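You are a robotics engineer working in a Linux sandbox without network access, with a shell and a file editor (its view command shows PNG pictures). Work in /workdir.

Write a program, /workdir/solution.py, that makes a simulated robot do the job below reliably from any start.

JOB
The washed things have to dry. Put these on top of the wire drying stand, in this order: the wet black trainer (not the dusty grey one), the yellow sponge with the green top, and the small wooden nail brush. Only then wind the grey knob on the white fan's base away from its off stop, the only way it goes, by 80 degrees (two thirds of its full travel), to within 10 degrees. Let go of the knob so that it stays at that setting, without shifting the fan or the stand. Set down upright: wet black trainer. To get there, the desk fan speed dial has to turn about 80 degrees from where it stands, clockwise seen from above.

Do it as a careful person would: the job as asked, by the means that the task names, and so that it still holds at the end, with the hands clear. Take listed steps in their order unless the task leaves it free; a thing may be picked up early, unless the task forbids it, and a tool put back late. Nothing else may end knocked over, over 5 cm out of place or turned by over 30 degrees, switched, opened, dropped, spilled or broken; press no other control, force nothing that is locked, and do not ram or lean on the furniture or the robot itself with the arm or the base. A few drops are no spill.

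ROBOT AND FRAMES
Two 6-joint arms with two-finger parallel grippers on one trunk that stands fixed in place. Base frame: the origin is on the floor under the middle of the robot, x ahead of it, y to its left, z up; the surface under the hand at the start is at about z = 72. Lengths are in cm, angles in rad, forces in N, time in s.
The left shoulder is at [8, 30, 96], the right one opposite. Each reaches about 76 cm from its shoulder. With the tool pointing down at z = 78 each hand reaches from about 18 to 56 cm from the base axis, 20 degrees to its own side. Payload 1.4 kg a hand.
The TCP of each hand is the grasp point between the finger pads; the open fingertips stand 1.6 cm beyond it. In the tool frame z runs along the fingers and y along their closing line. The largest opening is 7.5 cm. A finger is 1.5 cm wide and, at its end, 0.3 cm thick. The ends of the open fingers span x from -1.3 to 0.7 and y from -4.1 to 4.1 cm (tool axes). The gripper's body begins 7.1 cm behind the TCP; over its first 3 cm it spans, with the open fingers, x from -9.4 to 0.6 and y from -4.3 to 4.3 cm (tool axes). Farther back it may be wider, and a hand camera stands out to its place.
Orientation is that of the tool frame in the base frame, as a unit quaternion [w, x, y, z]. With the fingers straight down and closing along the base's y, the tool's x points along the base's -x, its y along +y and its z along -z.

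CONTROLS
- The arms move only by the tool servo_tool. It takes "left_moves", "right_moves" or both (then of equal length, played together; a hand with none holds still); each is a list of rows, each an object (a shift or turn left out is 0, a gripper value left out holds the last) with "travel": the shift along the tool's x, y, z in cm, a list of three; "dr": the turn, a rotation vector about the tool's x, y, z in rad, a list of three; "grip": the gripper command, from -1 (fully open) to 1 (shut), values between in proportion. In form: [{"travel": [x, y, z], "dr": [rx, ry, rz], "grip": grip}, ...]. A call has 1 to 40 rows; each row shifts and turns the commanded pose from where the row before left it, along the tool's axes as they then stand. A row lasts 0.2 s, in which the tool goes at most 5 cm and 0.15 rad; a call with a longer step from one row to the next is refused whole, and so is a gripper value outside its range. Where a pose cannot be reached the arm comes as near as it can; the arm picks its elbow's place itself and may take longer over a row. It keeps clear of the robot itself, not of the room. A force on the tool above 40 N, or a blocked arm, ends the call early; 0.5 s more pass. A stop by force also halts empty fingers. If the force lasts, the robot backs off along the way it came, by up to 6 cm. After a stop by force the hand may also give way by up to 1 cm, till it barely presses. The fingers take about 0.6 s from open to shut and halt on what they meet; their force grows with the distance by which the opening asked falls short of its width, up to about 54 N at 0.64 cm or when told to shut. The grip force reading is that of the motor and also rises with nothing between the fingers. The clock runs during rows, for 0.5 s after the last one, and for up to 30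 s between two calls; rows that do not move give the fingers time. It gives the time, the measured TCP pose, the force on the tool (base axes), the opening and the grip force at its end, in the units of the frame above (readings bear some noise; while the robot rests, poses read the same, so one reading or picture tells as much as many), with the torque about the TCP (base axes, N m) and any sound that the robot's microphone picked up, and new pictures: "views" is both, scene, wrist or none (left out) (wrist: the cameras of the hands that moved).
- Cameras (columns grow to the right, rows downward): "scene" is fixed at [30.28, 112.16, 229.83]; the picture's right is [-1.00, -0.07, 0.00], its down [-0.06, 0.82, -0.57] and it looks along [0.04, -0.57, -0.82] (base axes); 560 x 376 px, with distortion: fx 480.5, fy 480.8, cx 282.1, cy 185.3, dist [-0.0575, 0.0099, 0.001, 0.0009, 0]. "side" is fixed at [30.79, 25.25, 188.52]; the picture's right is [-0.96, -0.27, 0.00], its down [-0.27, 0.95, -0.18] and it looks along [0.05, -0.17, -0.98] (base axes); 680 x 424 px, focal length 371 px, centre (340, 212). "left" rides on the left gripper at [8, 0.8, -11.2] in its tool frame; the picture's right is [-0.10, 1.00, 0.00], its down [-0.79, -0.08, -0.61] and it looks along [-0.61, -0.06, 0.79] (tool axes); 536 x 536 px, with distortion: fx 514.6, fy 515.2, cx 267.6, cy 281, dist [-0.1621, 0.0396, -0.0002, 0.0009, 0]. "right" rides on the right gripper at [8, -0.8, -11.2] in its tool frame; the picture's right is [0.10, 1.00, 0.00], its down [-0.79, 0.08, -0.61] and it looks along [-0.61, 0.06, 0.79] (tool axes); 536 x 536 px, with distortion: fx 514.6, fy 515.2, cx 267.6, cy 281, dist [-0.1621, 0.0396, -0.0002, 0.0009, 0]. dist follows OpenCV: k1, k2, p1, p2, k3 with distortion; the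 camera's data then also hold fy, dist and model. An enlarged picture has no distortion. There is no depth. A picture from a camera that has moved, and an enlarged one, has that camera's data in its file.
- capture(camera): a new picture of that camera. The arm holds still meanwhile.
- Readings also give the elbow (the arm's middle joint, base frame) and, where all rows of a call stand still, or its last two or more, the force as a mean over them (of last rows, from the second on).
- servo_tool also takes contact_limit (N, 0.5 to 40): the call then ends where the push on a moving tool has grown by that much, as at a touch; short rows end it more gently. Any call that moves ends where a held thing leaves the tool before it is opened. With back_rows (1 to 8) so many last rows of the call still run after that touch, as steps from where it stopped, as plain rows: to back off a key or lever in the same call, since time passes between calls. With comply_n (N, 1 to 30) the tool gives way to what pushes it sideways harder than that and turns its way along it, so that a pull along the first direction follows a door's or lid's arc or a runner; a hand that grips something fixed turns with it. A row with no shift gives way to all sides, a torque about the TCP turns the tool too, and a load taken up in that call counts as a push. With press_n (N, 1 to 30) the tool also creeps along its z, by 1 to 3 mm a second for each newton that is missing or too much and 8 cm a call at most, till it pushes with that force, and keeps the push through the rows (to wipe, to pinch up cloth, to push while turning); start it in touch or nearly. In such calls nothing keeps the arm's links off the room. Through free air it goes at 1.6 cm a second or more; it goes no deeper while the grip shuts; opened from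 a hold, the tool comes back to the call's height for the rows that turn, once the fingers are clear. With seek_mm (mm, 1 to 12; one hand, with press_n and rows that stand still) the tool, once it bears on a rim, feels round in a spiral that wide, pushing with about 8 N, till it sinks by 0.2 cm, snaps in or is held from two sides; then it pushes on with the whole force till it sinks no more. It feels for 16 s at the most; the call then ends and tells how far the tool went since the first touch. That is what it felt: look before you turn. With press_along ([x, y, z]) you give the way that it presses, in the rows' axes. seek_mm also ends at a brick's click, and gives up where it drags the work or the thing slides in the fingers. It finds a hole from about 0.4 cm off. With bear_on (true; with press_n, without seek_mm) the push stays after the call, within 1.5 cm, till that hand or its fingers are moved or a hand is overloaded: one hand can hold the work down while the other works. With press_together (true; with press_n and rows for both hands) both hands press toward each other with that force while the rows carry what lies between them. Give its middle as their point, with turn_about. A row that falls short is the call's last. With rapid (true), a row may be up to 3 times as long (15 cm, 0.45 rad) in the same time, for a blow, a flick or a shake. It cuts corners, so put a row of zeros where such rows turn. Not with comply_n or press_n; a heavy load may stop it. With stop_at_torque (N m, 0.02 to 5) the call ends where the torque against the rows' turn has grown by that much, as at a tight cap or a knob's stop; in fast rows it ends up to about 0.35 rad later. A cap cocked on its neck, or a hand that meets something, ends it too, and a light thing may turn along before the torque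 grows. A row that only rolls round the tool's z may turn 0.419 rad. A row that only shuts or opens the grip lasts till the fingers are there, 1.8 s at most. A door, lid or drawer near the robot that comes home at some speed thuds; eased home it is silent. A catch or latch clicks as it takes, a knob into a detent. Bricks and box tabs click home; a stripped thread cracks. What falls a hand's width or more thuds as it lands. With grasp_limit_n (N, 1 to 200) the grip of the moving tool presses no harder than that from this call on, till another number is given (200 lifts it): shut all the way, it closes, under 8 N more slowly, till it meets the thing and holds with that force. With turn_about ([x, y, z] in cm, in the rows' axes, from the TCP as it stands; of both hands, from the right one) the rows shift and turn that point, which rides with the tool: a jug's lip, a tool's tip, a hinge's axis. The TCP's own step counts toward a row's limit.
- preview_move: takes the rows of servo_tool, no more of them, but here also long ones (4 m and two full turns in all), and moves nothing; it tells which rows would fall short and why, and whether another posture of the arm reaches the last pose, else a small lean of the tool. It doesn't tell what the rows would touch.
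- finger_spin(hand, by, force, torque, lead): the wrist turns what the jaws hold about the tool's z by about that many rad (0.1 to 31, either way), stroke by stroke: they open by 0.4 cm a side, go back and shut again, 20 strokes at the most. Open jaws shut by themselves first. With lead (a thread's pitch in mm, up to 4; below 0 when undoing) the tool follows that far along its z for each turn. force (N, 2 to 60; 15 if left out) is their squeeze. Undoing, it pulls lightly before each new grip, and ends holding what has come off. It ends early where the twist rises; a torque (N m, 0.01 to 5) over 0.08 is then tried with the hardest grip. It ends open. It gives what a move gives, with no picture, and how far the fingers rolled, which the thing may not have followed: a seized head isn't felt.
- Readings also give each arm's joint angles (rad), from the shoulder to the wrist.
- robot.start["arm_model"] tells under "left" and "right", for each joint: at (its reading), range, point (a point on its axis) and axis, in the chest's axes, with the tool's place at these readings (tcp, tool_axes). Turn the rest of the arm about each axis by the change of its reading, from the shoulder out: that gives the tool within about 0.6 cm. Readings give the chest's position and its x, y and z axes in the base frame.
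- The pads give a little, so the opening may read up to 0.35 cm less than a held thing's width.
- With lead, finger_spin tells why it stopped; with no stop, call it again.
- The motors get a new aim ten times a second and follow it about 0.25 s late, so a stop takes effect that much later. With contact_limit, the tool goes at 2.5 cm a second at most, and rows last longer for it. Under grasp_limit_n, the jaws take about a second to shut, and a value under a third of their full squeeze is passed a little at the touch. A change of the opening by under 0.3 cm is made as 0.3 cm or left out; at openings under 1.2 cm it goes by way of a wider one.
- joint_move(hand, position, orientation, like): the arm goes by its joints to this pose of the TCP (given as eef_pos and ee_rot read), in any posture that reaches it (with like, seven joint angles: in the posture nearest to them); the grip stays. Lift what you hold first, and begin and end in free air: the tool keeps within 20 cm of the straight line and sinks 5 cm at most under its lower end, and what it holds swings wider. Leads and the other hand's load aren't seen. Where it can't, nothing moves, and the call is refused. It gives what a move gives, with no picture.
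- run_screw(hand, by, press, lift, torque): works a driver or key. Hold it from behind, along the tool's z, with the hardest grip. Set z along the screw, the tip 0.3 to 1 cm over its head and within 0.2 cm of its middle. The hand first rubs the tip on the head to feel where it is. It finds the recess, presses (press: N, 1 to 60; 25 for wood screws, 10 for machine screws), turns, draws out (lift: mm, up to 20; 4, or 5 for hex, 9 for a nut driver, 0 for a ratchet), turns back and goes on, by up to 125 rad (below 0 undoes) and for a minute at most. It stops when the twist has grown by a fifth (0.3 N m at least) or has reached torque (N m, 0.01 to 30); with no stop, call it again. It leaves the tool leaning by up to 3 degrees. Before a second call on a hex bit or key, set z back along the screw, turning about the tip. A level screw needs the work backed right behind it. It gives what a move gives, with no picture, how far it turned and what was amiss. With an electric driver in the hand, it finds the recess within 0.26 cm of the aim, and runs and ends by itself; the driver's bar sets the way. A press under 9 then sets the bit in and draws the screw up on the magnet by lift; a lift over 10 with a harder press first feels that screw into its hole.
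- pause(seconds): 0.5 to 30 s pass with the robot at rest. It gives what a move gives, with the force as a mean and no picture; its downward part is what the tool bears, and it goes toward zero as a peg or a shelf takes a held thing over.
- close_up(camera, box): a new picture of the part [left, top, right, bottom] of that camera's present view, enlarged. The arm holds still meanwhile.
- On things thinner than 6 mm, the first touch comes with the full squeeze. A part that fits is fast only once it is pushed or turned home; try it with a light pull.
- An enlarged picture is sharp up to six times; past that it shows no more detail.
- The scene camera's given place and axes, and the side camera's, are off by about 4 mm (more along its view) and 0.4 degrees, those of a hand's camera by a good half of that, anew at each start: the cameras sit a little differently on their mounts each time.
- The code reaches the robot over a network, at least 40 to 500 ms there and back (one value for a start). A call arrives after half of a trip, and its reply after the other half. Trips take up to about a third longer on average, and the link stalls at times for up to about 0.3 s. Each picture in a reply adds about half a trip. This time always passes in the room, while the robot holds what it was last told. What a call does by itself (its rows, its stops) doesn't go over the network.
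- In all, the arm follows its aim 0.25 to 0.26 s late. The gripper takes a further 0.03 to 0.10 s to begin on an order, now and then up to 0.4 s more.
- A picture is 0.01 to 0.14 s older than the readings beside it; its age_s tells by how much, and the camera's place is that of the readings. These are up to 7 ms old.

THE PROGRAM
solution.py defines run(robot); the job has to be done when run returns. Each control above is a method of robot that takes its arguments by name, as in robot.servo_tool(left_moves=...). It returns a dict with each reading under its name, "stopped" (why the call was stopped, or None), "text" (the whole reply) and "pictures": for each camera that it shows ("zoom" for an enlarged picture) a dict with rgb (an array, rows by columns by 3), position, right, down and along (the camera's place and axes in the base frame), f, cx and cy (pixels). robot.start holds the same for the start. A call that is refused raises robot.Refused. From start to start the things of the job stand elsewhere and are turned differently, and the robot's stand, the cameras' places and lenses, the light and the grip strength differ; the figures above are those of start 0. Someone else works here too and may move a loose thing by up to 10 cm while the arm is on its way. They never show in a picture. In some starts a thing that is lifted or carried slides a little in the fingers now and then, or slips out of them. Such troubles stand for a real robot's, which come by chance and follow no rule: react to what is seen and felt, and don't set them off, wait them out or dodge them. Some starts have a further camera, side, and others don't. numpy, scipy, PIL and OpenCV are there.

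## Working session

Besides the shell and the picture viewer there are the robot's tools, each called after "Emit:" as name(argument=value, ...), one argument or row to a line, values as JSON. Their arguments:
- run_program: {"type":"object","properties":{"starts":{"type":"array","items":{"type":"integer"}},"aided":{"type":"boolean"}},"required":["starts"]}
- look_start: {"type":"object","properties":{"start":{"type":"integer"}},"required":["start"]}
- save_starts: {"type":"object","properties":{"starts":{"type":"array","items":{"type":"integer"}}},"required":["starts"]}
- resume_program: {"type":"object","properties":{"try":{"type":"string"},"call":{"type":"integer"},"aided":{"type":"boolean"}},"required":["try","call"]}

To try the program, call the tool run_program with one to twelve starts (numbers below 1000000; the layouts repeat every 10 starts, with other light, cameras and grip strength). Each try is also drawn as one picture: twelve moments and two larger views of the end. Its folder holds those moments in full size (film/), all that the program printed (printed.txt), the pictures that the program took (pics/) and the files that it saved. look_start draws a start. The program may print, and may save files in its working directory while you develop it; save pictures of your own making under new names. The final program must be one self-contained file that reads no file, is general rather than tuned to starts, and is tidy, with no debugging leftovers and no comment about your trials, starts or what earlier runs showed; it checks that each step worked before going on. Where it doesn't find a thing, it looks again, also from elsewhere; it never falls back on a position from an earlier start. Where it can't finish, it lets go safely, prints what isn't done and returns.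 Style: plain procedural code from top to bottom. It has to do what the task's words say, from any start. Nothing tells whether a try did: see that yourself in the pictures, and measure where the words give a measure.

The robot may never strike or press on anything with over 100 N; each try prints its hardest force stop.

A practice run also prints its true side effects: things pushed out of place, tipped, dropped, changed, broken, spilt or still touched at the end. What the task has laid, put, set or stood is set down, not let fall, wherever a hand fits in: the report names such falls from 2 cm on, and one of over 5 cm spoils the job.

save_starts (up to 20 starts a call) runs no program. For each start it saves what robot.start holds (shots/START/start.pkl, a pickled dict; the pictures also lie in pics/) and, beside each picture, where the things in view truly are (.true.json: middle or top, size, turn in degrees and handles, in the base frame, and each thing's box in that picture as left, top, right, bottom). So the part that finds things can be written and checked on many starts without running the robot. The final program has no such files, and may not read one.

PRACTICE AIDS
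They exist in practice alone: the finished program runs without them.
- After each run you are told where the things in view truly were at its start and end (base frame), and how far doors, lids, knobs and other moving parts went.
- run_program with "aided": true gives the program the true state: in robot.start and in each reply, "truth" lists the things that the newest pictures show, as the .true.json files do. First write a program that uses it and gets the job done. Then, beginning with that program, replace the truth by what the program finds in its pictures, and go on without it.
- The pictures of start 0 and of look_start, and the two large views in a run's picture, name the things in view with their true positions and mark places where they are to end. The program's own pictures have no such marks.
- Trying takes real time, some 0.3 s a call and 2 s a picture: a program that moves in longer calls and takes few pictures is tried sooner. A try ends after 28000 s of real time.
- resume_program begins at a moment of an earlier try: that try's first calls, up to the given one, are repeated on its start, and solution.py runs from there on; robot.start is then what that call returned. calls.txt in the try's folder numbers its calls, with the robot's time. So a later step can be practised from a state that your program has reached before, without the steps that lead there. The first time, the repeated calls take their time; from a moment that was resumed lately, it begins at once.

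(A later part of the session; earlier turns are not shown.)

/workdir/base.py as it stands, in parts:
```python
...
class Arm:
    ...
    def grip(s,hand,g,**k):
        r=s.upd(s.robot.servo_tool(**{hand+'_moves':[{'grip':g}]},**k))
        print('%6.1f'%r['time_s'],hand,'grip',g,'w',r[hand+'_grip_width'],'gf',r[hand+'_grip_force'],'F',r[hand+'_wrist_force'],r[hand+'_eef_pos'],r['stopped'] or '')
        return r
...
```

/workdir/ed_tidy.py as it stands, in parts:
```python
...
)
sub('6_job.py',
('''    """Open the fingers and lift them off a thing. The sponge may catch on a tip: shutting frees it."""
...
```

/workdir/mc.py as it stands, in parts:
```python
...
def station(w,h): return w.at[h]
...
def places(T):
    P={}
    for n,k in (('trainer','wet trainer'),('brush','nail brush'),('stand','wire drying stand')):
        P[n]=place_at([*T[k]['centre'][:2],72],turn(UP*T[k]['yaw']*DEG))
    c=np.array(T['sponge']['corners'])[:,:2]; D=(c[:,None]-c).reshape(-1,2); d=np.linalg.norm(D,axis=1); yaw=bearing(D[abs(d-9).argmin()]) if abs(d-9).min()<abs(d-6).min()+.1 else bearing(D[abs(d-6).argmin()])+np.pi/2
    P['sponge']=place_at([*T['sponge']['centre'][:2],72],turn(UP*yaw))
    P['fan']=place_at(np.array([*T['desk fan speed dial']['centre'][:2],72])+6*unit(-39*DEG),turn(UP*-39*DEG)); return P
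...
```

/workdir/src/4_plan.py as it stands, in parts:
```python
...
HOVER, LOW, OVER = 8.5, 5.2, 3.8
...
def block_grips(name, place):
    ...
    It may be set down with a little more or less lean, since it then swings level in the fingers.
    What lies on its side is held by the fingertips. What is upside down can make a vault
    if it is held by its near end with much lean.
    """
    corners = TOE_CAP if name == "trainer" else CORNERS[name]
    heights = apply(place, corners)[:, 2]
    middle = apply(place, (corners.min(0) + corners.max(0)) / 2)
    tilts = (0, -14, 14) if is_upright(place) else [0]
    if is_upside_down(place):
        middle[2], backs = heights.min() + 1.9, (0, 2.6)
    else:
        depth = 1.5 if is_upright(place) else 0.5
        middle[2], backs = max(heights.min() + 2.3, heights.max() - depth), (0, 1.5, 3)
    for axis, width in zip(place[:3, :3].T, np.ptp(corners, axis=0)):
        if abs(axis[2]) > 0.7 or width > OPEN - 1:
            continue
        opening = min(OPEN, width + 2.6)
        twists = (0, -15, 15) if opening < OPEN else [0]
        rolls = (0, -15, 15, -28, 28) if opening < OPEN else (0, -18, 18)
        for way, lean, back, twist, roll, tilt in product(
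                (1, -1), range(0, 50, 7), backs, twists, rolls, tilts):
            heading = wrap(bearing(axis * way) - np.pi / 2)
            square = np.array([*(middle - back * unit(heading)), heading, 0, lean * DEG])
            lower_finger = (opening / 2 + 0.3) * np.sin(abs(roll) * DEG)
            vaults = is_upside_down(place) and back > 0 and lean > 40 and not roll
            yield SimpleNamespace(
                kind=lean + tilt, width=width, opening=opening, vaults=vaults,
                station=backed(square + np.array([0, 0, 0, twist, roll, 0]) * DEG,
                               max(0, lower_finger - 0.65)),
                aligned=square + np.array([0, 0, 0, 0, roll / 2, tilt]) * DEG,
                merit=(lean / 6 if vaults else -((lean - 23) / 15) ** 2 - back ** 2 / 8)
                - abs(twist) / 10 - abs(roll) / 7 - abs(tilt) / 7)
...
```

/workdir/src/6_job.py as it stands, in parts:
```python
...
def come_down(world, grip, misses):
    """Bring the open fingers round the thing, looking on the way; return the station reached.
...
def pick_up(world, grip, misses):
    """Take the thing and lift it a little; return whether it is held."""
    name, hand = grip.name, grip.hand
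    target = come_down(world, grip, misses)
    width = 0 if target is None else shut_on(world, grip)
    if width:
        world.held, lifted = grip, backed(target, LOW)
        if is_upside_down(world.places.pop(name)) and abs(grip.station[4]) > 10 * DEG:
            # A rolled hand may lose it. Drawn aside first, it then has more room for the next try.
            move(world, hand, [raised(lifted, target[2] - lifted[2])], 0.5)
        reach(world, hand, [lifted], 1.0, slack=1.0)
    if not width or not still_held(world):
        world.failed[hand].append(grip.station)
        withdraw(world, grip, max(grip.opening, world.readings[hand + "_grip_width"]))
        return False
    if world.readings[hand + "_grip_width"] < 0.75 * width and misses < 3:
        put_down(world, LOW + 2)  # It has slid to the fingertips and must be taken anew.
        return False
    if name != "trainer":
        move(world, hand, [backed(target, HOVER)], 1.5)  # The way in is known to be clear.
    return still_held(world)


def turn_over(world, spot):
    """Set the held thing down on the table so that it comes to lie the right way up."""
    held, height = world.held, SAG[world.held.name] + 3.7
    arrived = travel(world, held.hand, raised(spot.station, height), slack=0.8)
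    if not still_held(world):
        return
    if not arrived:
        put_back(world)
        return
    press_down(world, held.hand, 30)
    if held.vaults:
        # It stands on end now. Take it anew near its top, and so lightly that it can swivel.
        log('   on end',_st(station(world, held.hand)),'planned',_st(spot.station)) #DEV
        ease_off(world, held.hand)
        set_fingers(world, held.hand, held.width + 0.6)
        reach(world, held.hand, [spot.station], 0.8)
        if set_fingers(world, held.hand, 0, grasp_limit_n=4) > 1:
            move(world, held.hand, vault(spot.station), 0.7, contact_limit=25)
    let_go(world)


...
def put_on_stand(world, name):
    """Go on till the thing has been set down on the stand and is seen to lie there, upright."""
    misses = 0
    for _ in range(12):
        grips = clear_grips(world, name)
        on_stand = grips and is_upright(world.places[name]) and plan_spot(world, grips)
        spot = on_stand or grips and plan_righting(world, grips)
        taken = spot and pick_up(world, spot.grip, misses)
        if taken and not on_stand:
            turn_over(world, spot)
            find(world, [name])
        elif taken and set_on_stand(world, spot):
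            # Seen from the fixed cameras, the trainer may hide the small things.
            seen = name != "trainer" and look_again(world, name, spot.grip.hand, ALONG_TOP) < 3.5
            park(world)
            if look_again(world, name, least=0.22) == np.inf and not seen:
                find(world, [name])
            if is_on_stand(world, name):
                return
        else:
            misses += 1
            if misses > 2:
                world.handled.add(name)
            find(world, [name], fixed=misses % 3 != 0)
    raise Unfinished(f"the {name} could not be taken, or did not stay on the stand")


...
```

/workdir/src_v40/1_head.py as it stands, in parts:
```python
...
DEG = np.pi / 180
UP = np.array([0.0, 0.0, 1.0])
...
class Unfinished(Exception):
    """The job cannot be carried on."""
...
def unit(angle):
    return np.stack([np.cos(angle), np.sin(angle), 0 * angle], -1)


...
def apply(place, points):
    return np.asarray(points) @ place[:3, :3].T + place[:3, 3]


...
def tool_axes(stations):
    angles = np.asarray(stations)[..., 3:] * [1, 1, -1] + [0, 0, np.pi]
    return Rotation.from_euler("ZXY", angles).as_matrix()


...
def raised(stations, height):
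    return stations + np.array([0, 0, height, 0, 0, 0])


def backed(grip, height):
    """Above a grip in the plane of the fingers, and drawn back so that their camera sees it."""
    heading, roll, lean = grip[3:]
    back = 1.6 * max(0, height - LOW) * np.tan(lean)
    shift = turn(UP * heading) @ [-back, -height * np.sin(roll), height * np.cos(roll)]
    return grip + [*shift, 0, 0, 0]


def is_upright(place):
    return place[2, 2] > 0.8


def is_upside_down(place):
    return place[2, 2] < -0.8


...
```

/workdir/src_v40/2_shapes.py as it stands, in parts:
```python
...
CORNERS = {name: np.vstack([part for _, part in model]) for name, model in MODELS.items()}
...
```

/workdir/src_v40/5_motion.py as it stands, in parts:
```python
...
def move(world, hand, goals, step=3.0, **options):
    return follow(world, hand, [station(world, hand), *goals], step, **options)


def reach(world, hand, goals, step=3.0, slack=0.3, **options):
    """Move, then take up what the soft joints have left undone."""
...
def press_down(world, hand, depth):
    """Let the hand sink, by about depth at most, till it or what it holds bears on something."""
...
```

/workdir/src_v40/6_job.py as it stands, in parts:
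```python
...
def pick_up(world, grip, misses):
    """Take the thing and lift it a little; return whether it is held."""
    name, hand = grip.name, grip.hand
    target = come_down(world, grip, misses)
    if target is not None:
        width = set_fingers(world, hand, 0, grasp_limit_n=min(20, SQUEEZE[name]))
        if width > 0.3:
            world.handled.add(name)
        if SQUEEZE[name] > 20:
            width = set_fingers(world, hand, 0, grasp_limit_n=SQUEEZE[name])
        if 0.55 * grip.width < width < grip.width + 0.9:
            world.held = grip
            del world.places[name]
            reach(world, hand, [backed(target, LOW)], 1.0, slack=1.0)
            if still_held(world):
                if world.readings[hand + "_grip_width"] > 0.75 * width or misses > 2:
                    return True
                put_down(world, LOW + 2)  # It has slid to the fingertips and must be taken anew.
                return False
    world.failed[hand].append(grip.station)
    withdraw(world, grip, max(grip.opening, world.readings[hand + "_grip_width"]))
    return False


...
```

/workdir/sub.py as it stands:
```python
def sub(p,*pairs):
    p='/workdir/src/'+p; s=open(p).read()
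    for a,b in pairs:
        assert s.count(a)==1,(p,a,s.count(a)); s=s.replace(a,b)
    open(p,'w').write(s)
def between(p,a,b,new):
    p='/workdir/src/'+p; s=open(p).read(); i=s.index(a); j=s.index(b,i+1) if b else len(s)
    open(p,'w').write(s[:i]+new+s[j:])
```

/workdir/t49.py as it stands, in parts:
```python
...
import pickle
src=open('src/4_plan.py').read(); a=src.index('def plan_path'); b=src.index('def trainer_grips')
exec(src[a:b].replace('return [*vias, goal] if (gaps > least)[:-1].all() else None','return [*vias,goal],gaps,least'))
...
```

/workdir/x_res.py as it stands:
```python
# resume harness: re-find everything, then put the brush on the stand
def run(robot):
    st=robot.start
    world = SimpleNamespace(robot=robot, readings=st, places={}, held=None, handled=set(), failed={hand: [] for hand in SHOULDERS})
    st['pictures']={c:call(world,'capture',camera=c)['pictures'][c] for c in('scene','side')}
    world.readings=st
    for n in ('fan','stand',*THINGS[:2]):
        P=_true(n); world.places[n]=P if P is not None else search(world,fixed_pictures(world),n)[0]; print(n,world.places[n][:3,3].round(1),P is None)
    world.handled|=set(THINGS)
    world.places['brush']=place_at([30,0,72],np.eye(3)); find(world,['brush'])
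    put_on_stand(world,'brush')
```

```bash
cd /workdir && export OMP_NUM_THREADS=1 OPENBLAS_NUM_THREADS=1; python3 - <<'E'
from sub import *
sub('6_job.py',
('''        world.held, lifted = grip, backed(target, LOW)
        if is_upside_down(world.places.pop(name)) and abs(grip.station[4]) > 10 * DEG:
            # A rolled hand may lose it. Drawn aside first, it then has more room for the next try.
            move(world, hand, [raised(lifted, target[2] - lifted[2])], 0.5)
        reach(world, hand, [lifted], 1.0, slack=1.0)
''','''        world.held = grip
        del world.places[name]
        reach(world, hand, [backed(target, LOW)], 1.0, slack=1.0)
'''),
('''def turn_over(world, spot):''','''def draw_out(world, grip):
    """Lay the shut fingers on a thing that lies too tight to be taken, and slide it clear."""
    top = apply(world.places[grip.name], CORNERS[grip.name])[:, 2].max()
    above = raised(grip.station, top + 2.2 - grip.station[2])
    if come_down(world, SimpleNamespace(**{**vars(grip), "station": above, "opening": 0}), 0) is None:
        return
    press_down(world, grip.hand, 3)
    at = station(world, grip.hand)
    way_out = backed(at, HOVER)
    move(world, grip.hand, [raised(way_out, at[2] - way_out[2])], 0.4,
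         press_n=3, press_along=(-UP @ tool_axes(at)).tolist())
    move(world, grip.hand, [way_out], 1.0)


def turn_over(world, spot):'''),
('''        taken = spot and pick_up(world, spot.grip, misses)
''','''        roll = abs(spot.grip.station[4]) / DEG if spot and name != "trainer" else 0
        if misses % 2 == 0 and roll > (10 if misses > 2 else 30 if on_stand else 20):
            draw_out(world, spot.grip)
            taken = False
        else:
            taken = spot and pick_up(world, spot.grip, misses)
'''))
E
./build.sh dev x_res.py
```

```text
1650 solution.py
```

Emit:
resume_program(
  try="082_start258",
  call=227,
  aided=true,
)

```text
start 258: the program ran to its end; ended at 1177 s after 324 calls; force stops 0; side effects: nail brush tipped; nail brush was dropped, not set down; nail brush was let fall 5 cm into its place; picture: runs/092_start258/film.png
truly, at the start (base frame, cm): wet trainer middle [36.9, 36.9, 77.5], turned 47.0 degrees; wire drying stand top [49.9, 3.6, 84.8], turned 176.0 degrees; sponge middle [30.0, -29.0, 73.6]; nail brush middle [24.9, 5.3, 73.7], turned 91.0 degrees; desk fan speed dial middle [56.3, -28.2, 76.7], turned to 0.0 degrees (shut 0.0, open 120.0); wire drying stand middle [49.9, 3.6, 78.4], turned 176.0 degrees; desk fan vanes middle [58.5, -30.0, 98.5], turned to -0.6 degrees (shut 0.0, open 180.0); desk fan middle [61.7, -32.6, 91.9], turned -129.0 degrees
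truly, at the end (base frame, cm): wet trainer middle [53.4, 8.7, 90.3], turned -16.0 degrees; wire drying stand top [53.1, 2.9, 84.8], turned 176.0 degrees; sponge middle [48.4, -2.8, 86.4]; nail brush middle [36.8, 10.8, 73.8], turned 84.0 degrees; desk fan speed dial middle [56.3, -28.2, 76.7], turned to 0.0 degrees (shut 0.0, open 120.0); desk fan vanes middle [58.5, -30.0, 98.5], turned to -0.6 degrees (shut 0.0, open 180.0); desk fan middle [61.7, -32.6, 91.9], turned -129.0 degrees
truly, parts that move: desk fan speed dial turns from 0 (shut) to 120 (open) degrees: 0 at the start, 0 to 0 on the way, 0 at the end; desk fan vanes turns from 0 (shut) to 180 (open) degrees: -0.6 at the start, -0.6 to -0.6 on the way, -0.6 at the end
fan [ 61. -32.  72.] False
stand [50.7  3.  72. ] True
trainer [51.2  9.1 84.8] False
sponge [46.1 -2.4 84.8] False
Traceback (most recent call last):
  File "solution.py", line 1645, in run
    try: _run(robot)
         ~~~~^^^^^^^
  File "solution.py", line 1578, in run
    put_on_stand(world,'brush')
    ~~~~~~~~~~~~^^^^^^^^^^^^^^^
  File "solution.py", line 1429, in put_on_stand
    raise Unfinished(f"the {name} could not be taken, or did not stay on the stand")
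<run_path>.Unfinished: the brush could not be taken, or did not stay on the stand
```

```bash
cd /workdir && f=runs/092_start258/log.txt; sed -n '/== plan/,$p' $f | grep -v "truth wet\|truth spo\|^right_\|^left_" | head -36 | cut -c1-150; grep -n "== plan\|truth nail\|FELL\|NONE" $f | cut -c1-120 | sed -n '4,40p'; ls runs/092_start258/pics | head -40 | tr '\n' ' '
```

```text
== plan brush RIGHTING ('left', '32.3 12.6 75.9 -83.3 28.0 21.0', '-1.3', '->', '59.0 45.0 75.1 -40.0 60.0 21.0', '10.9')
 481.6 l n1 grip -1.00 21.1 32.7 99.7 9.5 0.4 14.9 w 7.49 F [ 0 -2 -2]  
   path 21.1 32.7 99.7 9.4 0.4 14.9 > 26.0 24.8 97.0 -29.7 14.2 17.7 > 28.1 14.1 85.3 -83.3 28.0 21.0
 486.2 l n17  28.1 14.3 86.0 -83.0 28.2 21.3 w 7.49 F [0 0 4]  
   fit brush #12 q 0.92 up [57.  8.] moved 1.8 err [-1.9  0.2  0.5  2.4] tilt 90
 488.2 l n4  28.8 13.4 82.7 -82.2 28.3 21.0 w 7.49 F [-1  5  2]  
 489.2 l n1  28.8 13.6 82.1 -82.3 27.4 20.3 w 7.49 F [-3  2  0]  
   fit brush #13 q 0.90 up [57.  9.] moved 0.3 err [-1.7  0.   0.5  3.1] tilt 90
 495.4 l n1 grip 1.00 29.1 13.3 82.2 -81.7 27.5 20.7 w 0.0 F [-2  2  1]  
 497.3 l n6  29.9 13.1 81.4 -80.8 28.0 21.1 w 0.0 F [-2  0  2]  
   aside -0.03
 499.5 l n5  31.7 13.5 78.0 -81.0 27.9 20.7 w 0.0 F [-3  0  3]  
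   target 31.8 13.4 77.8 -80.9 28.0 21.0
      truth nail brush [33.2, 11.5, 73.9] 95.0 97 
 504.3 l n20 PRESS 32.9 12.8 76.4 -79.7 30.6 22.6 w 0.0 F [-2  0  7]  
      truth nail brush [33.4, 11.4, 74.0] 95.0 101 
 506.6 l n8 PRESS 33.2 12.8 76.4 -79.4 31.4 22.9 w 0.0 F [-1  0  7]  
      truth nail brush [32.3, 11.4, 73.7] 95.0 77 
 509.9 l n13 PRESS 27.4 14.8 73.8 -81.0 28.5 21.2 w 0.0 F [1 1 3]  
 512.7 l n10  28.1 14.3 83.2 -79.4 30.8 22.5 w 0.0 F [ 1  1 -3]  
   path 24.5 23.7 91.7 -33.9 15.4 19.5 > 21.0 33.0 100.0 9.8 0.0 15.0 > 21.0 33.0 100.0 10.0 0.0 15.0
 517.1 l n16  21.1 32.9 100.0 10.5 -0.0 15.3 w 0.0 F [0 0 0]  
   search brush #15 q 0.84 (array([33.9, 10.6, 72. ]), array([0., 0., 1.])) err [ 1.6 -0.8  0.4  2.9] tilt 77
 524.4 l n1 grip -1.00 21.1 32.9 100.1 10.1 0.1 15.4 w 7.46 F [ 0  0 -1]  
   path 21.1 32.8 100.1 10.0 0.1 15.3 > 21.5 26.1 100.0 -11.8 0.1 7.8 > 22.0 19.1 100.0 -34.3 0.0 0.0
 527.4 l n9  21.8 19.2 100.1 -33.8 -0.4 -0.0 w 7.46 F [-3  3 -4]  
   search brush #16 q 0.89 (array([28.9, 12.4, 73.8]), array([1. , 0.1, 0. ])) err [-3.4  1.   2.2 -0.4] tilt 77
   path 21.8 19.4 100.1 -33.3 -0.4 0.2 > 21.4 26.3 100.1 -11.3 -0.2 7.7 > 21.0 33.0 100.0 10.0 0.0 15.0
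 531.5 l n9  21.2 32.9 100.1 10.0 0.1 15.0 w 7.46 F [ 3 -2  3]  
   fit brush #18 q 0.84 up [57.  7.] moved 2.7 err [-1.6 -0.9  2.2  1.5] tilt 77
 533.5 l n1 grip -1.00 21.1 32.9 100.1 10.0 0.1 15.0 w 7.46 F [ 2 -1  1]  
   path 25.4 28.1 98.2 -10.1 8.5 15.4 > 30.2 23.6 95.7 -29.8 19.6 15.9 > 27.8 12.2 83.4 -83.5 28.0 21.0
 538.0 l n16  27.8 12.2 83.8 -83.2 28.3 21.4 w 7.46 F [ 2 -3  1]  
   along q 0.92 [29.5 12.5 73.8] [1.  0.1 0. ] err [-2.8  1.1  2.2  2.7] tilt 77
   path 31.4 21.5 100.1 -35.1 19.8 15.0 > 25.7 26.9 100.0 -11.7 8.5 14.9 > 21.0 33.0 100.0 10.0 0.0 15.0
 542.9 l n16  21.4 32.9 99.9 9.6 0.6 15.4 w 7.46 F [ 1 -2  2]  
36:      truth nail brush [32.3, 11.4, 73.7] 95.0 77 
56:== plan brush RIGHTING ('left', '32.0 10.6 75.9 -83.2 28.0 21.0', '-0.8', '->', '59.0 45.0 75.1 -40.0 60.0 21.0', '11
69:      truth nail brush [34.1, 11.5, 73.8] 90.0 90 
92:== plan brush RIGHTING ('left', '32.6 13.3 75.9 -87.3 28.0 21.0', '-3.3', '->', '59.0 45.0 75.1 -40.0 60.0 21.0', '8.
106:      truth nail brush [34.5, 11.3, 73.8] 86.0 91 
111:      truth nail brush [33.7, 11.4, 73.7] 87.0 77 
128:== plan brush RIGHTING ('left', '32.0 13.4 75.9 -90.8 28.0 14.0', '-1.6', '->', '59.0 45.0 75.1 -40.0 60.0 14.0', '1
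163:== plan brush RIGHTING ('left', '32.5 9.8 75.9 -96.7 28.0 21.0', '-2.6', '->', '59.0 45.0 75.1 -40.0 60.0 21.0', '9.
176:      truth nail brush [34.3, 11.3, 73.9] 87.0 95 
178:      truth nail brush [34.3, 11.2, 73.9] 87.0 95 
180:      truth nail brush [34.3, 11.3, 74.0] 87.0 98 
182:      truth nail brush [33.3, 11.4, 73.7] 87.0 77 
201:== plan brush RIGHTING ('left', '32.1 9.3 75.9 -95.8 28.0 21.0', '-1.2', '->', '59.0 45.0 75.1 -40.0 60.0 21.0', '11
216:      truth nail brush [35.3, 11.4, 73.8] 86.0 90 
237:== plan brush RIGHTING ('left', '33.9 13.4 75.9 -91.3 28.0 21.0', '-7.2', '->', '59.0 45.0 75.1 -40.0 60.0 21.0', '4
251:      truth nail brush [35.4, 11.3, 73.8] 86.0 90 
254:      truth nail brush [35.5, 11.3, 73.8] 86.0 92 
256:      truth nail brush [35.0, 11.4, 73.8] 86.0 89 
276:== plan brush RIGHTING ('left', '33.7 9.4 75.9 -82.6 28.0 35.0', '-8.2', '->', '59.0 45.0 75.1 -20.0 60.0 35.0', '4.
291:      truth nail brush [36.8, 11.4, 73.8] 86.0 89 
294:      truth nail brush [36.4, 11.4, 73.7] 86.0 77 
301:   FELL SHORT time_s: 935.8
325:== plan brush RIGHTING ('left', '34.7 13.5 75.9 -93.0 28.0 14.0', '-10.1', '->', '59.0 45.0 75.1 -40.0 60.0 14.0', '
340:      truth nail brush [36.7, 11.3, 73.7] 86.0 78 
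344:      truth nail brush [36.8, 11.3, 73.7] 86.0 78 
346:      truth nail brush [36.2, 11.3, 73.7] 85.0 77 
363:== plan brush RIGHTING ('left', '34.5 13.4 75.9 -92.9 28.0 21.0', '-9.0', '->', '59.0 45.0 75.1 -40.0 60.0 21.0', '3
383:   FELL SHORT time_s: 1052.4
407:== plan brush RIGHTING ('left', '33.9 12.8 75.9 -93.6 28.0 28.0', '-7.4', '->', '59.0 45.0 75.1 -40.0 60.0 28.0', '4
422:      truth nail brush [37.0, 11.0, 73.8] 86.0 90 
425:      truth nail brush [37.1, 10.9, 73.8] 86.0 90 
428:      truth nail brush [36.8, 10.8, 73.8] 84.0 90 
273_scene.json 273_scene.png 274_side.json 274_side.png 275_scene.json 275_scene.png 276_side.json 276_side.png 278_scene.json 278_scene.png 279_side.json 279_side.png 282_left.json 282_left.png 284_zoom.json 284_zoom.png 285_zoom.json 285_zoom.png 288_left.json 288_left.png 291_zoom.json 291_zoom.png 292_zoom.json 292_zoom.png 295_left.json 295_left.png 298_left.json 298_left.png 308_scene.json 308_scene.png 309_side.json 309_side.png 312_left.json 312_left.png 314_zoom.json 314_zoom.png 315_zoom.json 315_zoom.png 318_left.json 318_left.png 
```

```bash
cd /workdir && export OMP_NUM_THREADS=1 OPENBLAS_NUM_THREADS=1; python3 - <<'E'
from sub import *
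between('6_job.py','def draw_out(','def turn_over(','')
sub('6_job.py',
('''        world.held = grip
        del world.places[name]
        reach(world, hand, [backed(target, LOW)], 1.0, slack=1.0)
''','''        world.held, lifted = grip, backed(target, LOW)
        if is_upside_down(world.places.pop(name)) and abs(grip.station[4]) > 10 * DEG:
            # A rolled hand may lose it. Drawn aside first, it then has more room for the next try.
            move(world, hand, [raised(lifted, target[2] - lifted[2])], 0.5)
        reach(world, hand, [lifted], 1.0, slack=1.0)
'''),
('''        roll = abs(spot.grip.station[4]) / DEG if spot and name != "trainer" else 0
        if misses % 2 == 0 and roll > (10 if misses > 2 else 30 if on_stand else 20):
            draw_out(world, spot.grip)
            taken = False
        else:
            taken = spot and pick_up(world, spot.grip, misses)
''','''        taken = spot and pick_up(world, spot.grip, misses)
'''))
sub('4_plan.py',
('''    if is_upside_down(place):
        middle[2], backs = heights.min() + 1.9, (0, 2.6)
    else:
        depth = 1.5 if is_upright(place) else 0.5
        middle[2], backs = max(heights.min() + 2.3, heights.max() - depth), (0, 1.5, 3)
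''','''    if is_upside_down(place):
        lowest, depth, backs = heights.min() + 1.9, np.inf, (0, 2.6)
    else:
        lowest, depth, backs = heights.min() + 2.3, 1.5 if is_upright(place) else 0.5, (0, 1.5, 3)
'''),
('''            square = np.array([*(middle - back * unit(heading)), heading, 0, lean * DEG])
''','''            middle[2] = max(lowest, heights.max() - depth - abs(roll) / 30)
            square = np.array([*(middle - back * unit(heading)), heading, 0, lean * DEG])
'''))
E
./build.sh dev x_res.py; sed -n '/^def block_grips/,/^def clear_grips/p' src/4_plan.py
```

```text
1633 solution.py
def block_grips(name, place):
    """Grips across a block; in a tight place twisted, rolled aside or near its end.

    It may be set down with a little more or less lean, since it then swings level in the fingers.
    What lies on its side is held by the fingertips. What is upside down can make a vault
    if it is held by its near end with much lean.
    """
    corners = TOE_CAP if name == "trainer" else CORNERS[name]
    heights = apply(place, corners)[:, 2]
    middle = apply(place, (corners.min(0) + corners.max(0)) / 2)
    tilts = (0, -14, 14) if is_upright(place) else [0]
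    if is_upside_down(place):
        lowest, depth, backs = heights.min() + 1.9, np.inf, (0, 2.6)
    else:
        lowest, depth, backs = heights.min() + 2.3, 1.5 if is_upright(place) else 0.5, (0, 1.5, 3)
    for axis, width in zip(place[:3, :3].T, np.ptp(corners, axis=0)):
        if abs(axis[2]) > 0.7 or width > OPEN - 1:
            continue
        opening = min(OPEN, width + 2.6)
        twists = (0, -15, 15) if opening < OPEN else [0]
        rolls = (0, -15, 15, -28, 28) if opening < OPEN else (0, -18, 18)
        for way, lean, back, twist, roll, tilt in product(
                (1, -1), range(0, 50, 7), backs, twists, rolls, tilts):
            heading = wrap(bearing(axis * way) - np.pi / 2)
            middle[2] = max(lowest, heights.max() - depth - abs(roll) / 30)
            square = np.array([*(middle - back * unit(heading)), heading, 0, lean * DEG])
            lower_finger = (opening / 2 + 0.3) * np.sin(abs(roll) * DEG)
            vaults = is_upside_down(place) and back > 0 and lean > 40 and not roll
            yield SimpleNamespace(
                kind=lean + tilt, width=width, opening=opening, vaults=vaults,
                station=backed(square + np.array([0, 0, 0, twist, roll, 0]) * DEG,
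                               max(0, lower_finger - 0.65)),
                aligned=square + np.array([0, 0, 0, 0, roll / 2, tilt]) * DEG,
                merit=(lean / 6 if vaults else -((lean - 23) / 15) ** 2 - back ** 2 / 8)
                - abs(twist) / 10 - abs(roll) / 7 - abs(tilt) / 7)


def clear_grips(world, name, without=()):
```

Emit:
resume_program(
  try="082_start258",
  call=227,
  aided=true,
)

```text
start 258: the program ran to its end; ended at 1099 s after 308 calls; force stops 0; side effects: nail brush tipped; drying stand was pushed out of place; nail brush was dropped, not set down; nail brush was let fall 5 cm into its place; picture: runs/093_start258/film.png
truly, at the start (base frame, cm): wet trainer middle [36.9, 36.9, 77.5], turned 47.0 degrees; wire drying stand top [49.9, 3.6, 84.8], turned 176.0 degrees; sponge middle [30.0, -29.0, 73.6]; nail brush middle [24.9, 5.3, 73.7], turned 91.0 degrees; desk fan speed dial middle [56.3, -28.2, 76.7], turned to 0.0 degrees (shut 0.0, open 120.0); wire drying stand middle [49.9, 3.6, 78.4], turned 176.0 degrees; desk fan vanes middle [58.5, -30.0, 98.5], turned to -0.6 degrees (shut 0.0, open 180.0); desk fan middle [61.7, -32.6, 91.9], turned -129.0 degrees
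truly, at the end (base frame, cm): wet trainer middle [55.4, 5.7, 90.3], turned -15.0 degrees; wire drying stand top [55.3, -0.2, 84.8], turned 177.0 degrees; sponge middle [50.5, -5.7, 86.4]; nail brush middle [39.1, 11.3, 73.8], turned 81.0 degrees; desk fan speed dial middle [56.3, -28.2, 76.7], turned to 0.0 degrees (shut 0.0, open 120.0); desk fan vanes middle [58.5, -30.0, 98.5], turned to -0.6 degrees (shut 0.0, open 180.0); desk fan middle [61.7, -32.6, 91.9], turned -129.0 degrees
truly, parts that move: desk fan speed dial turns from 0 (shut) to 120 (open) degrees: 0 at the start, 0 to 0 on the way, 0 at the end; desk fan vanes turns from 0 (shut) to 180 (open) degrees: -0.6 at the start, -0.6 to -0.6 on the way, -0.6 at the end
fan [ 61. -32.  72.] False
stand [50.7  3.  72. ] True
trainer [51.2  9.1 84.8] False
sponge [46.1 -2.4 84.8] False
Traceback (most recent call last):
  File "solution.py", line 1628, in run
    try: _run(robot)
         ~~~~^^^^^^^
  File "solution.py", line 1561, in run
    put_on_stand(world,'brush')
    ~~~~~~~~~~~~^^^^^^^^^^^^^^^
  File "solution.py", line 1412, in put_on_stand
    raise Unfinished(f"the {name} could not be taken, or did not stay on the stand")
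<run_path>.Unfinished: the brush could not be taken, or did not stay on the stand
```

```bash
cd /workdir && f=runs/093_start258/log.txt; sed -n '/== plan/,$p' $f | grep -v "truth wet\|truth spo\|^right_\|^left_" | head -18 | cut -c1-150; grep -n "== plan\|truth nail\|FELL\|NONE\|target\|grip 1.00" $f | cut -c1-110 | sed -n '5,30p'; ls runs/093_start258/pics/*left.png | head -8 | tr '\n' ' '; ls runs/093_start258/film
```

```text
== plan brush RIGHTING ('left', '32.5 11.0 75.1 -83.5 28.0 28.0', '-1.0', '->', '59.0 45.0 74.5 -40.0 60.0 28.0', '11.1')
 485.1 l n1 grip -1.00 21.3 32.8 100.1 9.8 0.6 15.5 w 7.49 F [1 0 1]  
   path 25.4 28.5 102.2 -11.6 8.8 17.9 > 30.0 24.2 104.6 -32.9 19.8 17.2 > 28.2 13.4 82.6 -83.5 28.0 28.0
 489.8 l n17  27.7 13.4 82.9 -83.1 27.6 28.6 w 7.49 F [0 0 4]  
   fit brush #12 q 0.93 up [56. 10.] moved 2.0 err [-1.7 -0.6  0.1  4. ] tilt 90
 491.9 l n4  28.8 11.7 79.5 -81.1 27.4 27.2 w 7.49 F [-1  4  2]  
 493.1 l n2  29.6 10.6 79.8 -79.7 28.2 28.1 w 7.49 F [-2  4  2]  
   fit brush #13 q 0.93 up [57.  8.] moved 0.6 err [-1.4 -0.8  0.1  2.3] tilt 90
 495.5 l n1 grip -0.57 29.8 10.6 79.9 -79.5 28.3 28.5 w 5.9 F [-1  1  2]  
 497.4 l n6  30.3 10.9 78.5 -81.6 28.0 27.5 w 5.9 F [-4  2  4]  
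   aside -0.21
 499.6 l n5  32.2 11.2 75.1 -81.7 27.9 27.6 w 5.9 F [-3  1  4]  
   target 32.3 11.1 75.1 -81.7 28.0 28.0
      truth nail brush [35.1, 11.7, 73.8] 86.0 86 
      truth wire drying stand [51.3, 3.3, 78.4] 176.0 0 
 504.2 l n1 grip 1.00 32.8 10.6 75.6 -81.4 29.0 29.2 w 0.07 F [-1 -1  4]  
      truth nail brush [35.2, 11.7, 73.8] 86.0 90 
 505.5 l n1 grip -0.57 32.7 10.7 75.5 -81.4 28.9 29.0 w 5.95 F [-1  0  3]  
37:      truth nail brush [35.2, 11.7, 73.8] 86.0 90 
59:== plan brush RIGHTING ('left', '33.8 13.5 75.1 -91.7 28.0 14.0', '-5.6', '->', '59.0 45.0 74.5 -40.0 60.0 
71:   target 34.2 12.9 75.1 -91.7 28.0 14.0
74:      truth nail brush [35.6, 11.7, 74.0] 86.0 98 
76: 566.0 l n1 grip 1.00 34.6 12.6 75.5 -91.2 29.3 14.1 w 2.78 F [-4  1  5]  
77:      truth nail brush [35.3, 11.7, 73.8] 86.0 90 
79: 569.3 l n1 grip 1.00 33.1 12.9 76.8 -91.7 27.5 14.1 w 0.02 F [ 1  0 -1]  
101:== plan brush RIGHTING ('left', '34.1 9.0 75.1 -95.1 28.0 21.0', '-7.8', '->', '59.0 45.0 74.5 -40.0 60.0 
113:   target 35.2 10.5 75.1 -92.3 28.0 21.0
116:      truth nail brush [35.6, 11.7, 73.8] 86.0 91 
118: 631.3 l n1 grip 1.00 35.0 10.6 75.0 -92.1 27.6 21.1 w 3.98 F [-1 -1  3]  
119:      truth nail brush [35.5, 11.8, 73.8] 86.0 90 
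121: 634.8 l n1 grip 1.00 34.1 10.8 77.1 -92.4 27.8 20.7 w 0.0 F [0 0 1]  
128:   FELL SHORT time_s: 644.0
149:== plan brush RIGHTING ('left', '34.3 9.0 75.1 -81.4 28.0 35.0', '-9.5', '->', '59.0 45.0 74.5 -20.0 60.0 
161:   target 35.7 10.3 75.1 -78.6 28.0 35.0
164:      truth nail brush [35.9, 11.7, 73.8] 87.0 89 
166: 684.4 l n1 grip 1.00 35.4 10.2 74.9 -78.6 27.1 35.0 w 3.96 F [-1  1  3]  
167:      truth nail brush [35.9, 11.8, 73.8] 88.0 90 
169: 688.0 l n1 grip 1.00 34.5 10.2 77.5 -78.3 28.4 34.5 w 0.0 F [ 0  0 -1]  
176:   FELL SHORT time_s: 697.5
200:== plan brush RIGHTING ('left', '34.9 16.9 74.8 -75.0 -15.0 49.0', '-10.8', '->', '54.0 45.0 74.4 0.0 60.0
224:   target 35.4 14.4 75.0 -73.8 -15.0 49.0
227:      truth nail brush [35.6, 11.7, 73.8] 90.0 90 
229: 752.7 l n1 grip 1.00 35.9 14.2 75.3 -74.4 -13.9 50.2 w 4.34 F [-2  2  2]  
251:== plan brush RIGHTING ('left', '34.1 13.7 75.1 -87.6 28.0 21.0', '-8.4', '->', '59.0 45.0 74.5 -40.0 60.0
runs/093_start258/pics/282_left.png runs/093_start258/pics/289_left.png runs/093_start258/pics/295_left.png runs/093_start258/pics/298_left.png runs/093_start258/pics/313_left.png runs/093_start258/pics/319_left.png runs/093_start258/pics/326_left.png runs/093_start258/pics/329_left.png 00_444s.png
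01_446s.png
02_504s.png
03_545s.png
04_581s.png
05_644s.png
06_736s.png
07_806s.png
08_879s.png
09_941s.png
10_1055s.png
11_1099s.png
```

```bash
cd /workdir && python3 - <<'E'
import cv2,numpy as np
r='runs/093_start258/'
a=[cv2.resize(cv2.imread(r+'pics/%s_left.png'%n),(440,440)) for n in('298','329')]
f=cv2.imread(r+'film/02_504s.png'); print(f.shape); h,w=f.shape[:2]
c=f[int(h*.3):int(h*.75),int(w*.4):int(w*.72)]; c=cv2.resize(c,(int(440*c.shape[1]/c.shape[0]),440),interpolation=cv2.INTER_CUBIC)
cv2.imwrite('v/a.png',np.hstack(a+[c]))
E
```

```text
(400, 640, 3)
```

View /workdir/v/a.png

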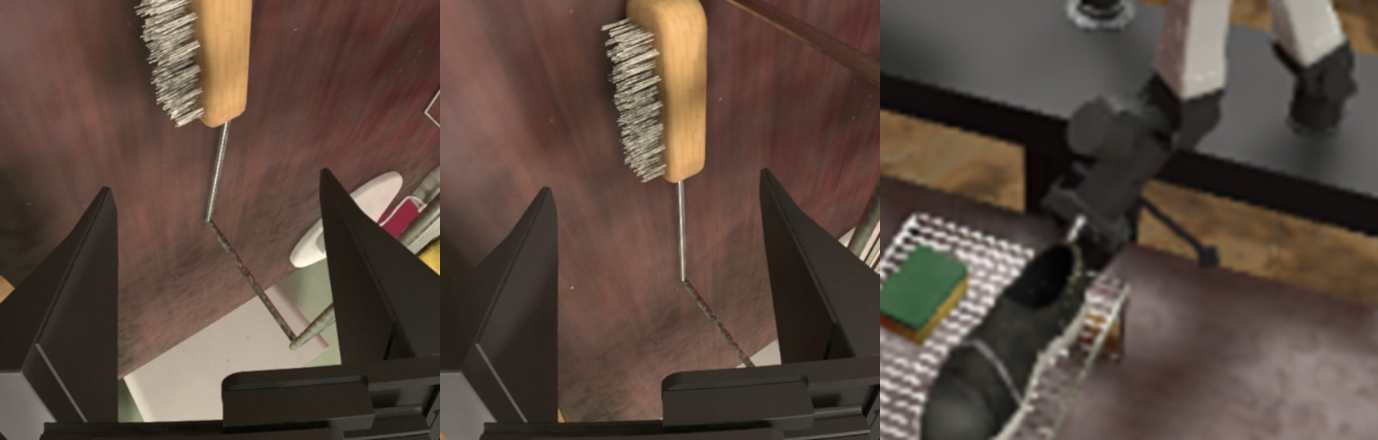

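```bash
cd /workdir && export OMP_NUM_THREADS=1 OPENBLAS_NUM_THREADS=1; python3 - <<'E'
from sub import *
sub('6_job.py',
('''        world.held, lifted = grip, backed(target, LOW)
        if is_upside_down(world.places.pop(name)) and abs(grip.station[4]) > 10 * DEG:
            # A rolled hand may lose it. Drawn aside first, it then has more room for the next try.
            move(world, hand, [raised(lifted, target[2] - lifted[2])], 0.5)
        reach(world, hand, [lifted], 1.0, slack=1.0)
''','''        world.held = grip
        if not is_upright(world.places.pop(name)) and abs(grip.station[4]) > 20 * DEG:
            # So rolled a hand may lose it. Drawn aside first, it has more room for the next try.
            aside = target + 1.7 * (backed(target, LOW) - target) * [1, 1, 0, 0, 0, 0]
            move(world, hand, [aside], 0.5)
        reach(world, hand, [backed(target, LOW)], 1.0, slack=1.0)
'''))
E
sed -i "s/^    put_on_stand(world,'brush')/    world.robot=robot; put_on_stand(world,'brush')/" x_res.py; cat x_res.py > v/x.py; cat >> v/x.py <<'E'
_pu=pick_up; _C={'n':0}
def pick_up(*a):
    _C['n']+=1
    if _C['n']>6: raise Unfinished('test limit')
    return _pu(*a)
E
./build.sh dev v/x.py
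```

```text
1639 solution.py
```

```bash
cd /workdir; ls; cat build.sh; wc -l src/*; diff -r src_v40 src | head -300
```

```text
base.py
brush.pkl
bset.pkl
bset.py
bset2.pkl
bset2.py
build.sh
calib0.py
calib1.py
dv.py
e1.py
e2.py
ed_tidy.py
exp.py
fit_trainer.py
kn.sh
lg.sh
mc.py
mc2.py
mc3.py
mc4.py
mc5.py
mc6.py
o1.txt
o2.txt
ov.py
ph.sh
pics
runs
sheet.py
shots
sl.py
sm.sh
solution.py
src
src_v14
src_v20
src_v23
src_v31
src_v32
src_v33
src_v34
src_v35
src_v36
src_v37
src_v38
src_v39
src_v40
start0
sub.py
sw.py
t1.py
t10.py
t11.py
t12.py
t13.py
t14.py
t15.py
t16.py
t17.py
t18.py
t19.py
t2.py
t20.py
t21.py
t22.py
t23.py
t24.py
t25.py
t26.py
t27.py
t28.py
t3.py
t30.py
t31.py
t32.py
t33.py
t34.py
t35.py
t36.py
t37.py
t38.py
t39.py
t4.py
t40.py
t41.py
t42.py
t43.py
t44.py
t45.py
t46.py
t47.py
t48.py
t49.py
t5.py
t6.py
t7.py
t8.py
t9.py
tg.py
tones.pkl
trainer_fit.pkl
unused.py
v
x_cling.py
x_idle.py
x_knob.py
x_lat.py
x_noside.py
x_prev.py
x_res.py
x_res0.py
x_roll.py
x_slip.py
x_slipb.py
x_sponge.py
x_t.py
x_tilt.py
x_tr.py
#!/bin/bash
# build.sh dev [extra.py] | final
cd /workdir
if [ "$1" = final ]; then cat src/[1-9]_*.py | grep -v '#DEV' > solution.py
else cat src/[1-9]_*.py $2 src/dev.py > solution.py; fi
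python3 -c "import ast;ast.parse(open('solution.py').read())" && wc -l solution.py
  126 src/1_head.py
  145 src/2_shapes.py
  339 src/3_vision.py
  347 src/4_plan.py
  213 src/5_motion.py
  381 src/6_job.py
   72 src/dev.py
 1623 total
diff -r src_v40/4_plan.py src/4_plan.py
100c100,102
<         return -((wanted - gaps).clip(0).max(1) ** 2).sum() - 0.05 * length
---
>         # A load that slips out near the table's edge would fall to the floor.
>         by_edge = (29 - path[:, 0]).clip(0) * bool(world.held)
>         return -((wanted - gaps).clip(0).max(1) ** 2 + 0.03 * by_edge ** 2).sum() - 0.05 * length
139c141
<         middle[2], backs = heights.min() + 1.9, (0, 2.6)
---
>         lowest, depth, backs = heights.min() + 1.9, np.inf, (0, 2.6)
141,142c143
<         depth = 1.5 if is_upright(place) else 0.5
<         middle[2], backs = max(heights.min() + 2.3, heights.max() - depth), (0, 1.5, 3)
---
>         lowest, depth, backs = heights.min() + 2.3, 1.5 if is_upright(place) else 0.5, (0, 1.5, 3)
151a153
>             middle[2] = max(lowest, heights.max() - depth - abs(roll) / 30)
diff -r src_v40/6_job.py src/6_job.py
115a116,136
> def put_back(world):
>     """Return the held thing to where it was taken, so that another grip can be tried."""
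>     held = world.held
>     world.failed[held.hand].append(held.station)
>     heights = [LOW] if held.name == "trainer" else [HOVER, LOW, 2.5]
>     if travel(world, held.hand, backed(held.station, heights[0]), slack=0.8):
>         move(world, held.hand, [backed(held.station, height) for height in heights], 1.0)
>     if still_held(world):
>         put_down(world, 30)
> 
> 
> def shut_on(world, grip):
>     """Shut the fingers; return their opening if it is what this grip should give, or else 0."""
>     width = set_fingers(world, grip.hand, 0, grasp_limit_n=min(20, SQUEEZE[grip.name]))
>     if width > 0.3:
>         world.handled.add(grip.name)
>     if SQUEEZE[grip.name] > 20:
>         width = set_fingers(world, grip.hand, 0, grasp_limit_n=SQUEEZE[grip.name])
>     return width if 0.55 * grip.width < width < grip.width + 0.9 else 0
> 
> 
120,137c141,158
<     if target is not None:
<         width = set_fingers(world, hand, 0, grasp_limit_n=min(20, SQUEEZE[name]))
<         if width > 0.3:
<             world.handled.add(name)
<         if SQUEEZE[name] > 20:
<             width = set_fingers(world, hand, 0, grasp_limit_n=SQUEEZE[name])
<         if 0.55 * grip.width < width < grip.width + 0.9:
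<             world.held = grip
<             del world.places[name]
<             reach(world, hand, [backed(target, LOW)], 1.0, slack=1.0)
<             if still_held(world):
<                 if world.readings[hand + "_grip_width"] > 0.75 * width or misses > 2:
<                     return True
<                 put_down(world, LOW + 2)  # It has slid to the fingertips and must be taken anew.
<                 return False
<     world.failed[hand].append(grip.station)
<     withdraw(world, grip, max(grip.opening, world.readings[hand + "_grip_width"]))
<     return False
---
>     width = 0 if target is None else shut_on(world, grip)
>     if width:
>         world.held = grip
>         if not is_upright(world.places.pop(name)) and abs(grip.station[4]) > 20 * DEG:
>             # So rolled a hand may lose it. Drawn aside first, it has more room for the next try.
>             aside = target + 1.7 * (backed(target, LOW) - target) * [1, 1, 0, 0, 0, 0]
>             move(world, hand, [aside], 0.5)
>         reach(world, hand, [backed(target, LOW)], 1.0, slack=1.0)
>     if not width or not still_held(world):
>         world.failed[hand].append(grip.station)
>         withdraw(world, grip, max(grip.opening, world.readings[hand + "_grip_width"]))
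>         return False
>     if world.readings[hand + "_grip_width"] < 0.75 * width and misses < 3:
>         put_down(world, LOW + 2)  # It has slid to the fingertips and must be taken anew.
>         return False
>     if name != "trainer":
>         move(world, hand, [backed(target, HOVER)], 1.5)  # The way in is known to be clear.
>     return still_held(world)
145a167,169
>     if not arrived:
>         put_back(world)
>         return
147c171
<     if arrived and held.vaults:
---
>     if held.vaults:
159,162c183
<     """Carry the held thing over its spot, lower it by feel and let go; return whether it did.
< 
<     If no spot can be reached with this grip, the thing goes back to where it was taken.
<     """
---
>     """Carry the held thing over its spot, lower it by feel and let go; return whether it did."""
188,191c209
<     world.failed[held.hand].append(held.station)
<     travel(world, held.hand, backed(held.station, LOW), slack=0.8)
<     if still_held(world):
<         put_down(world, 30)
---
>     put_back(world)
```

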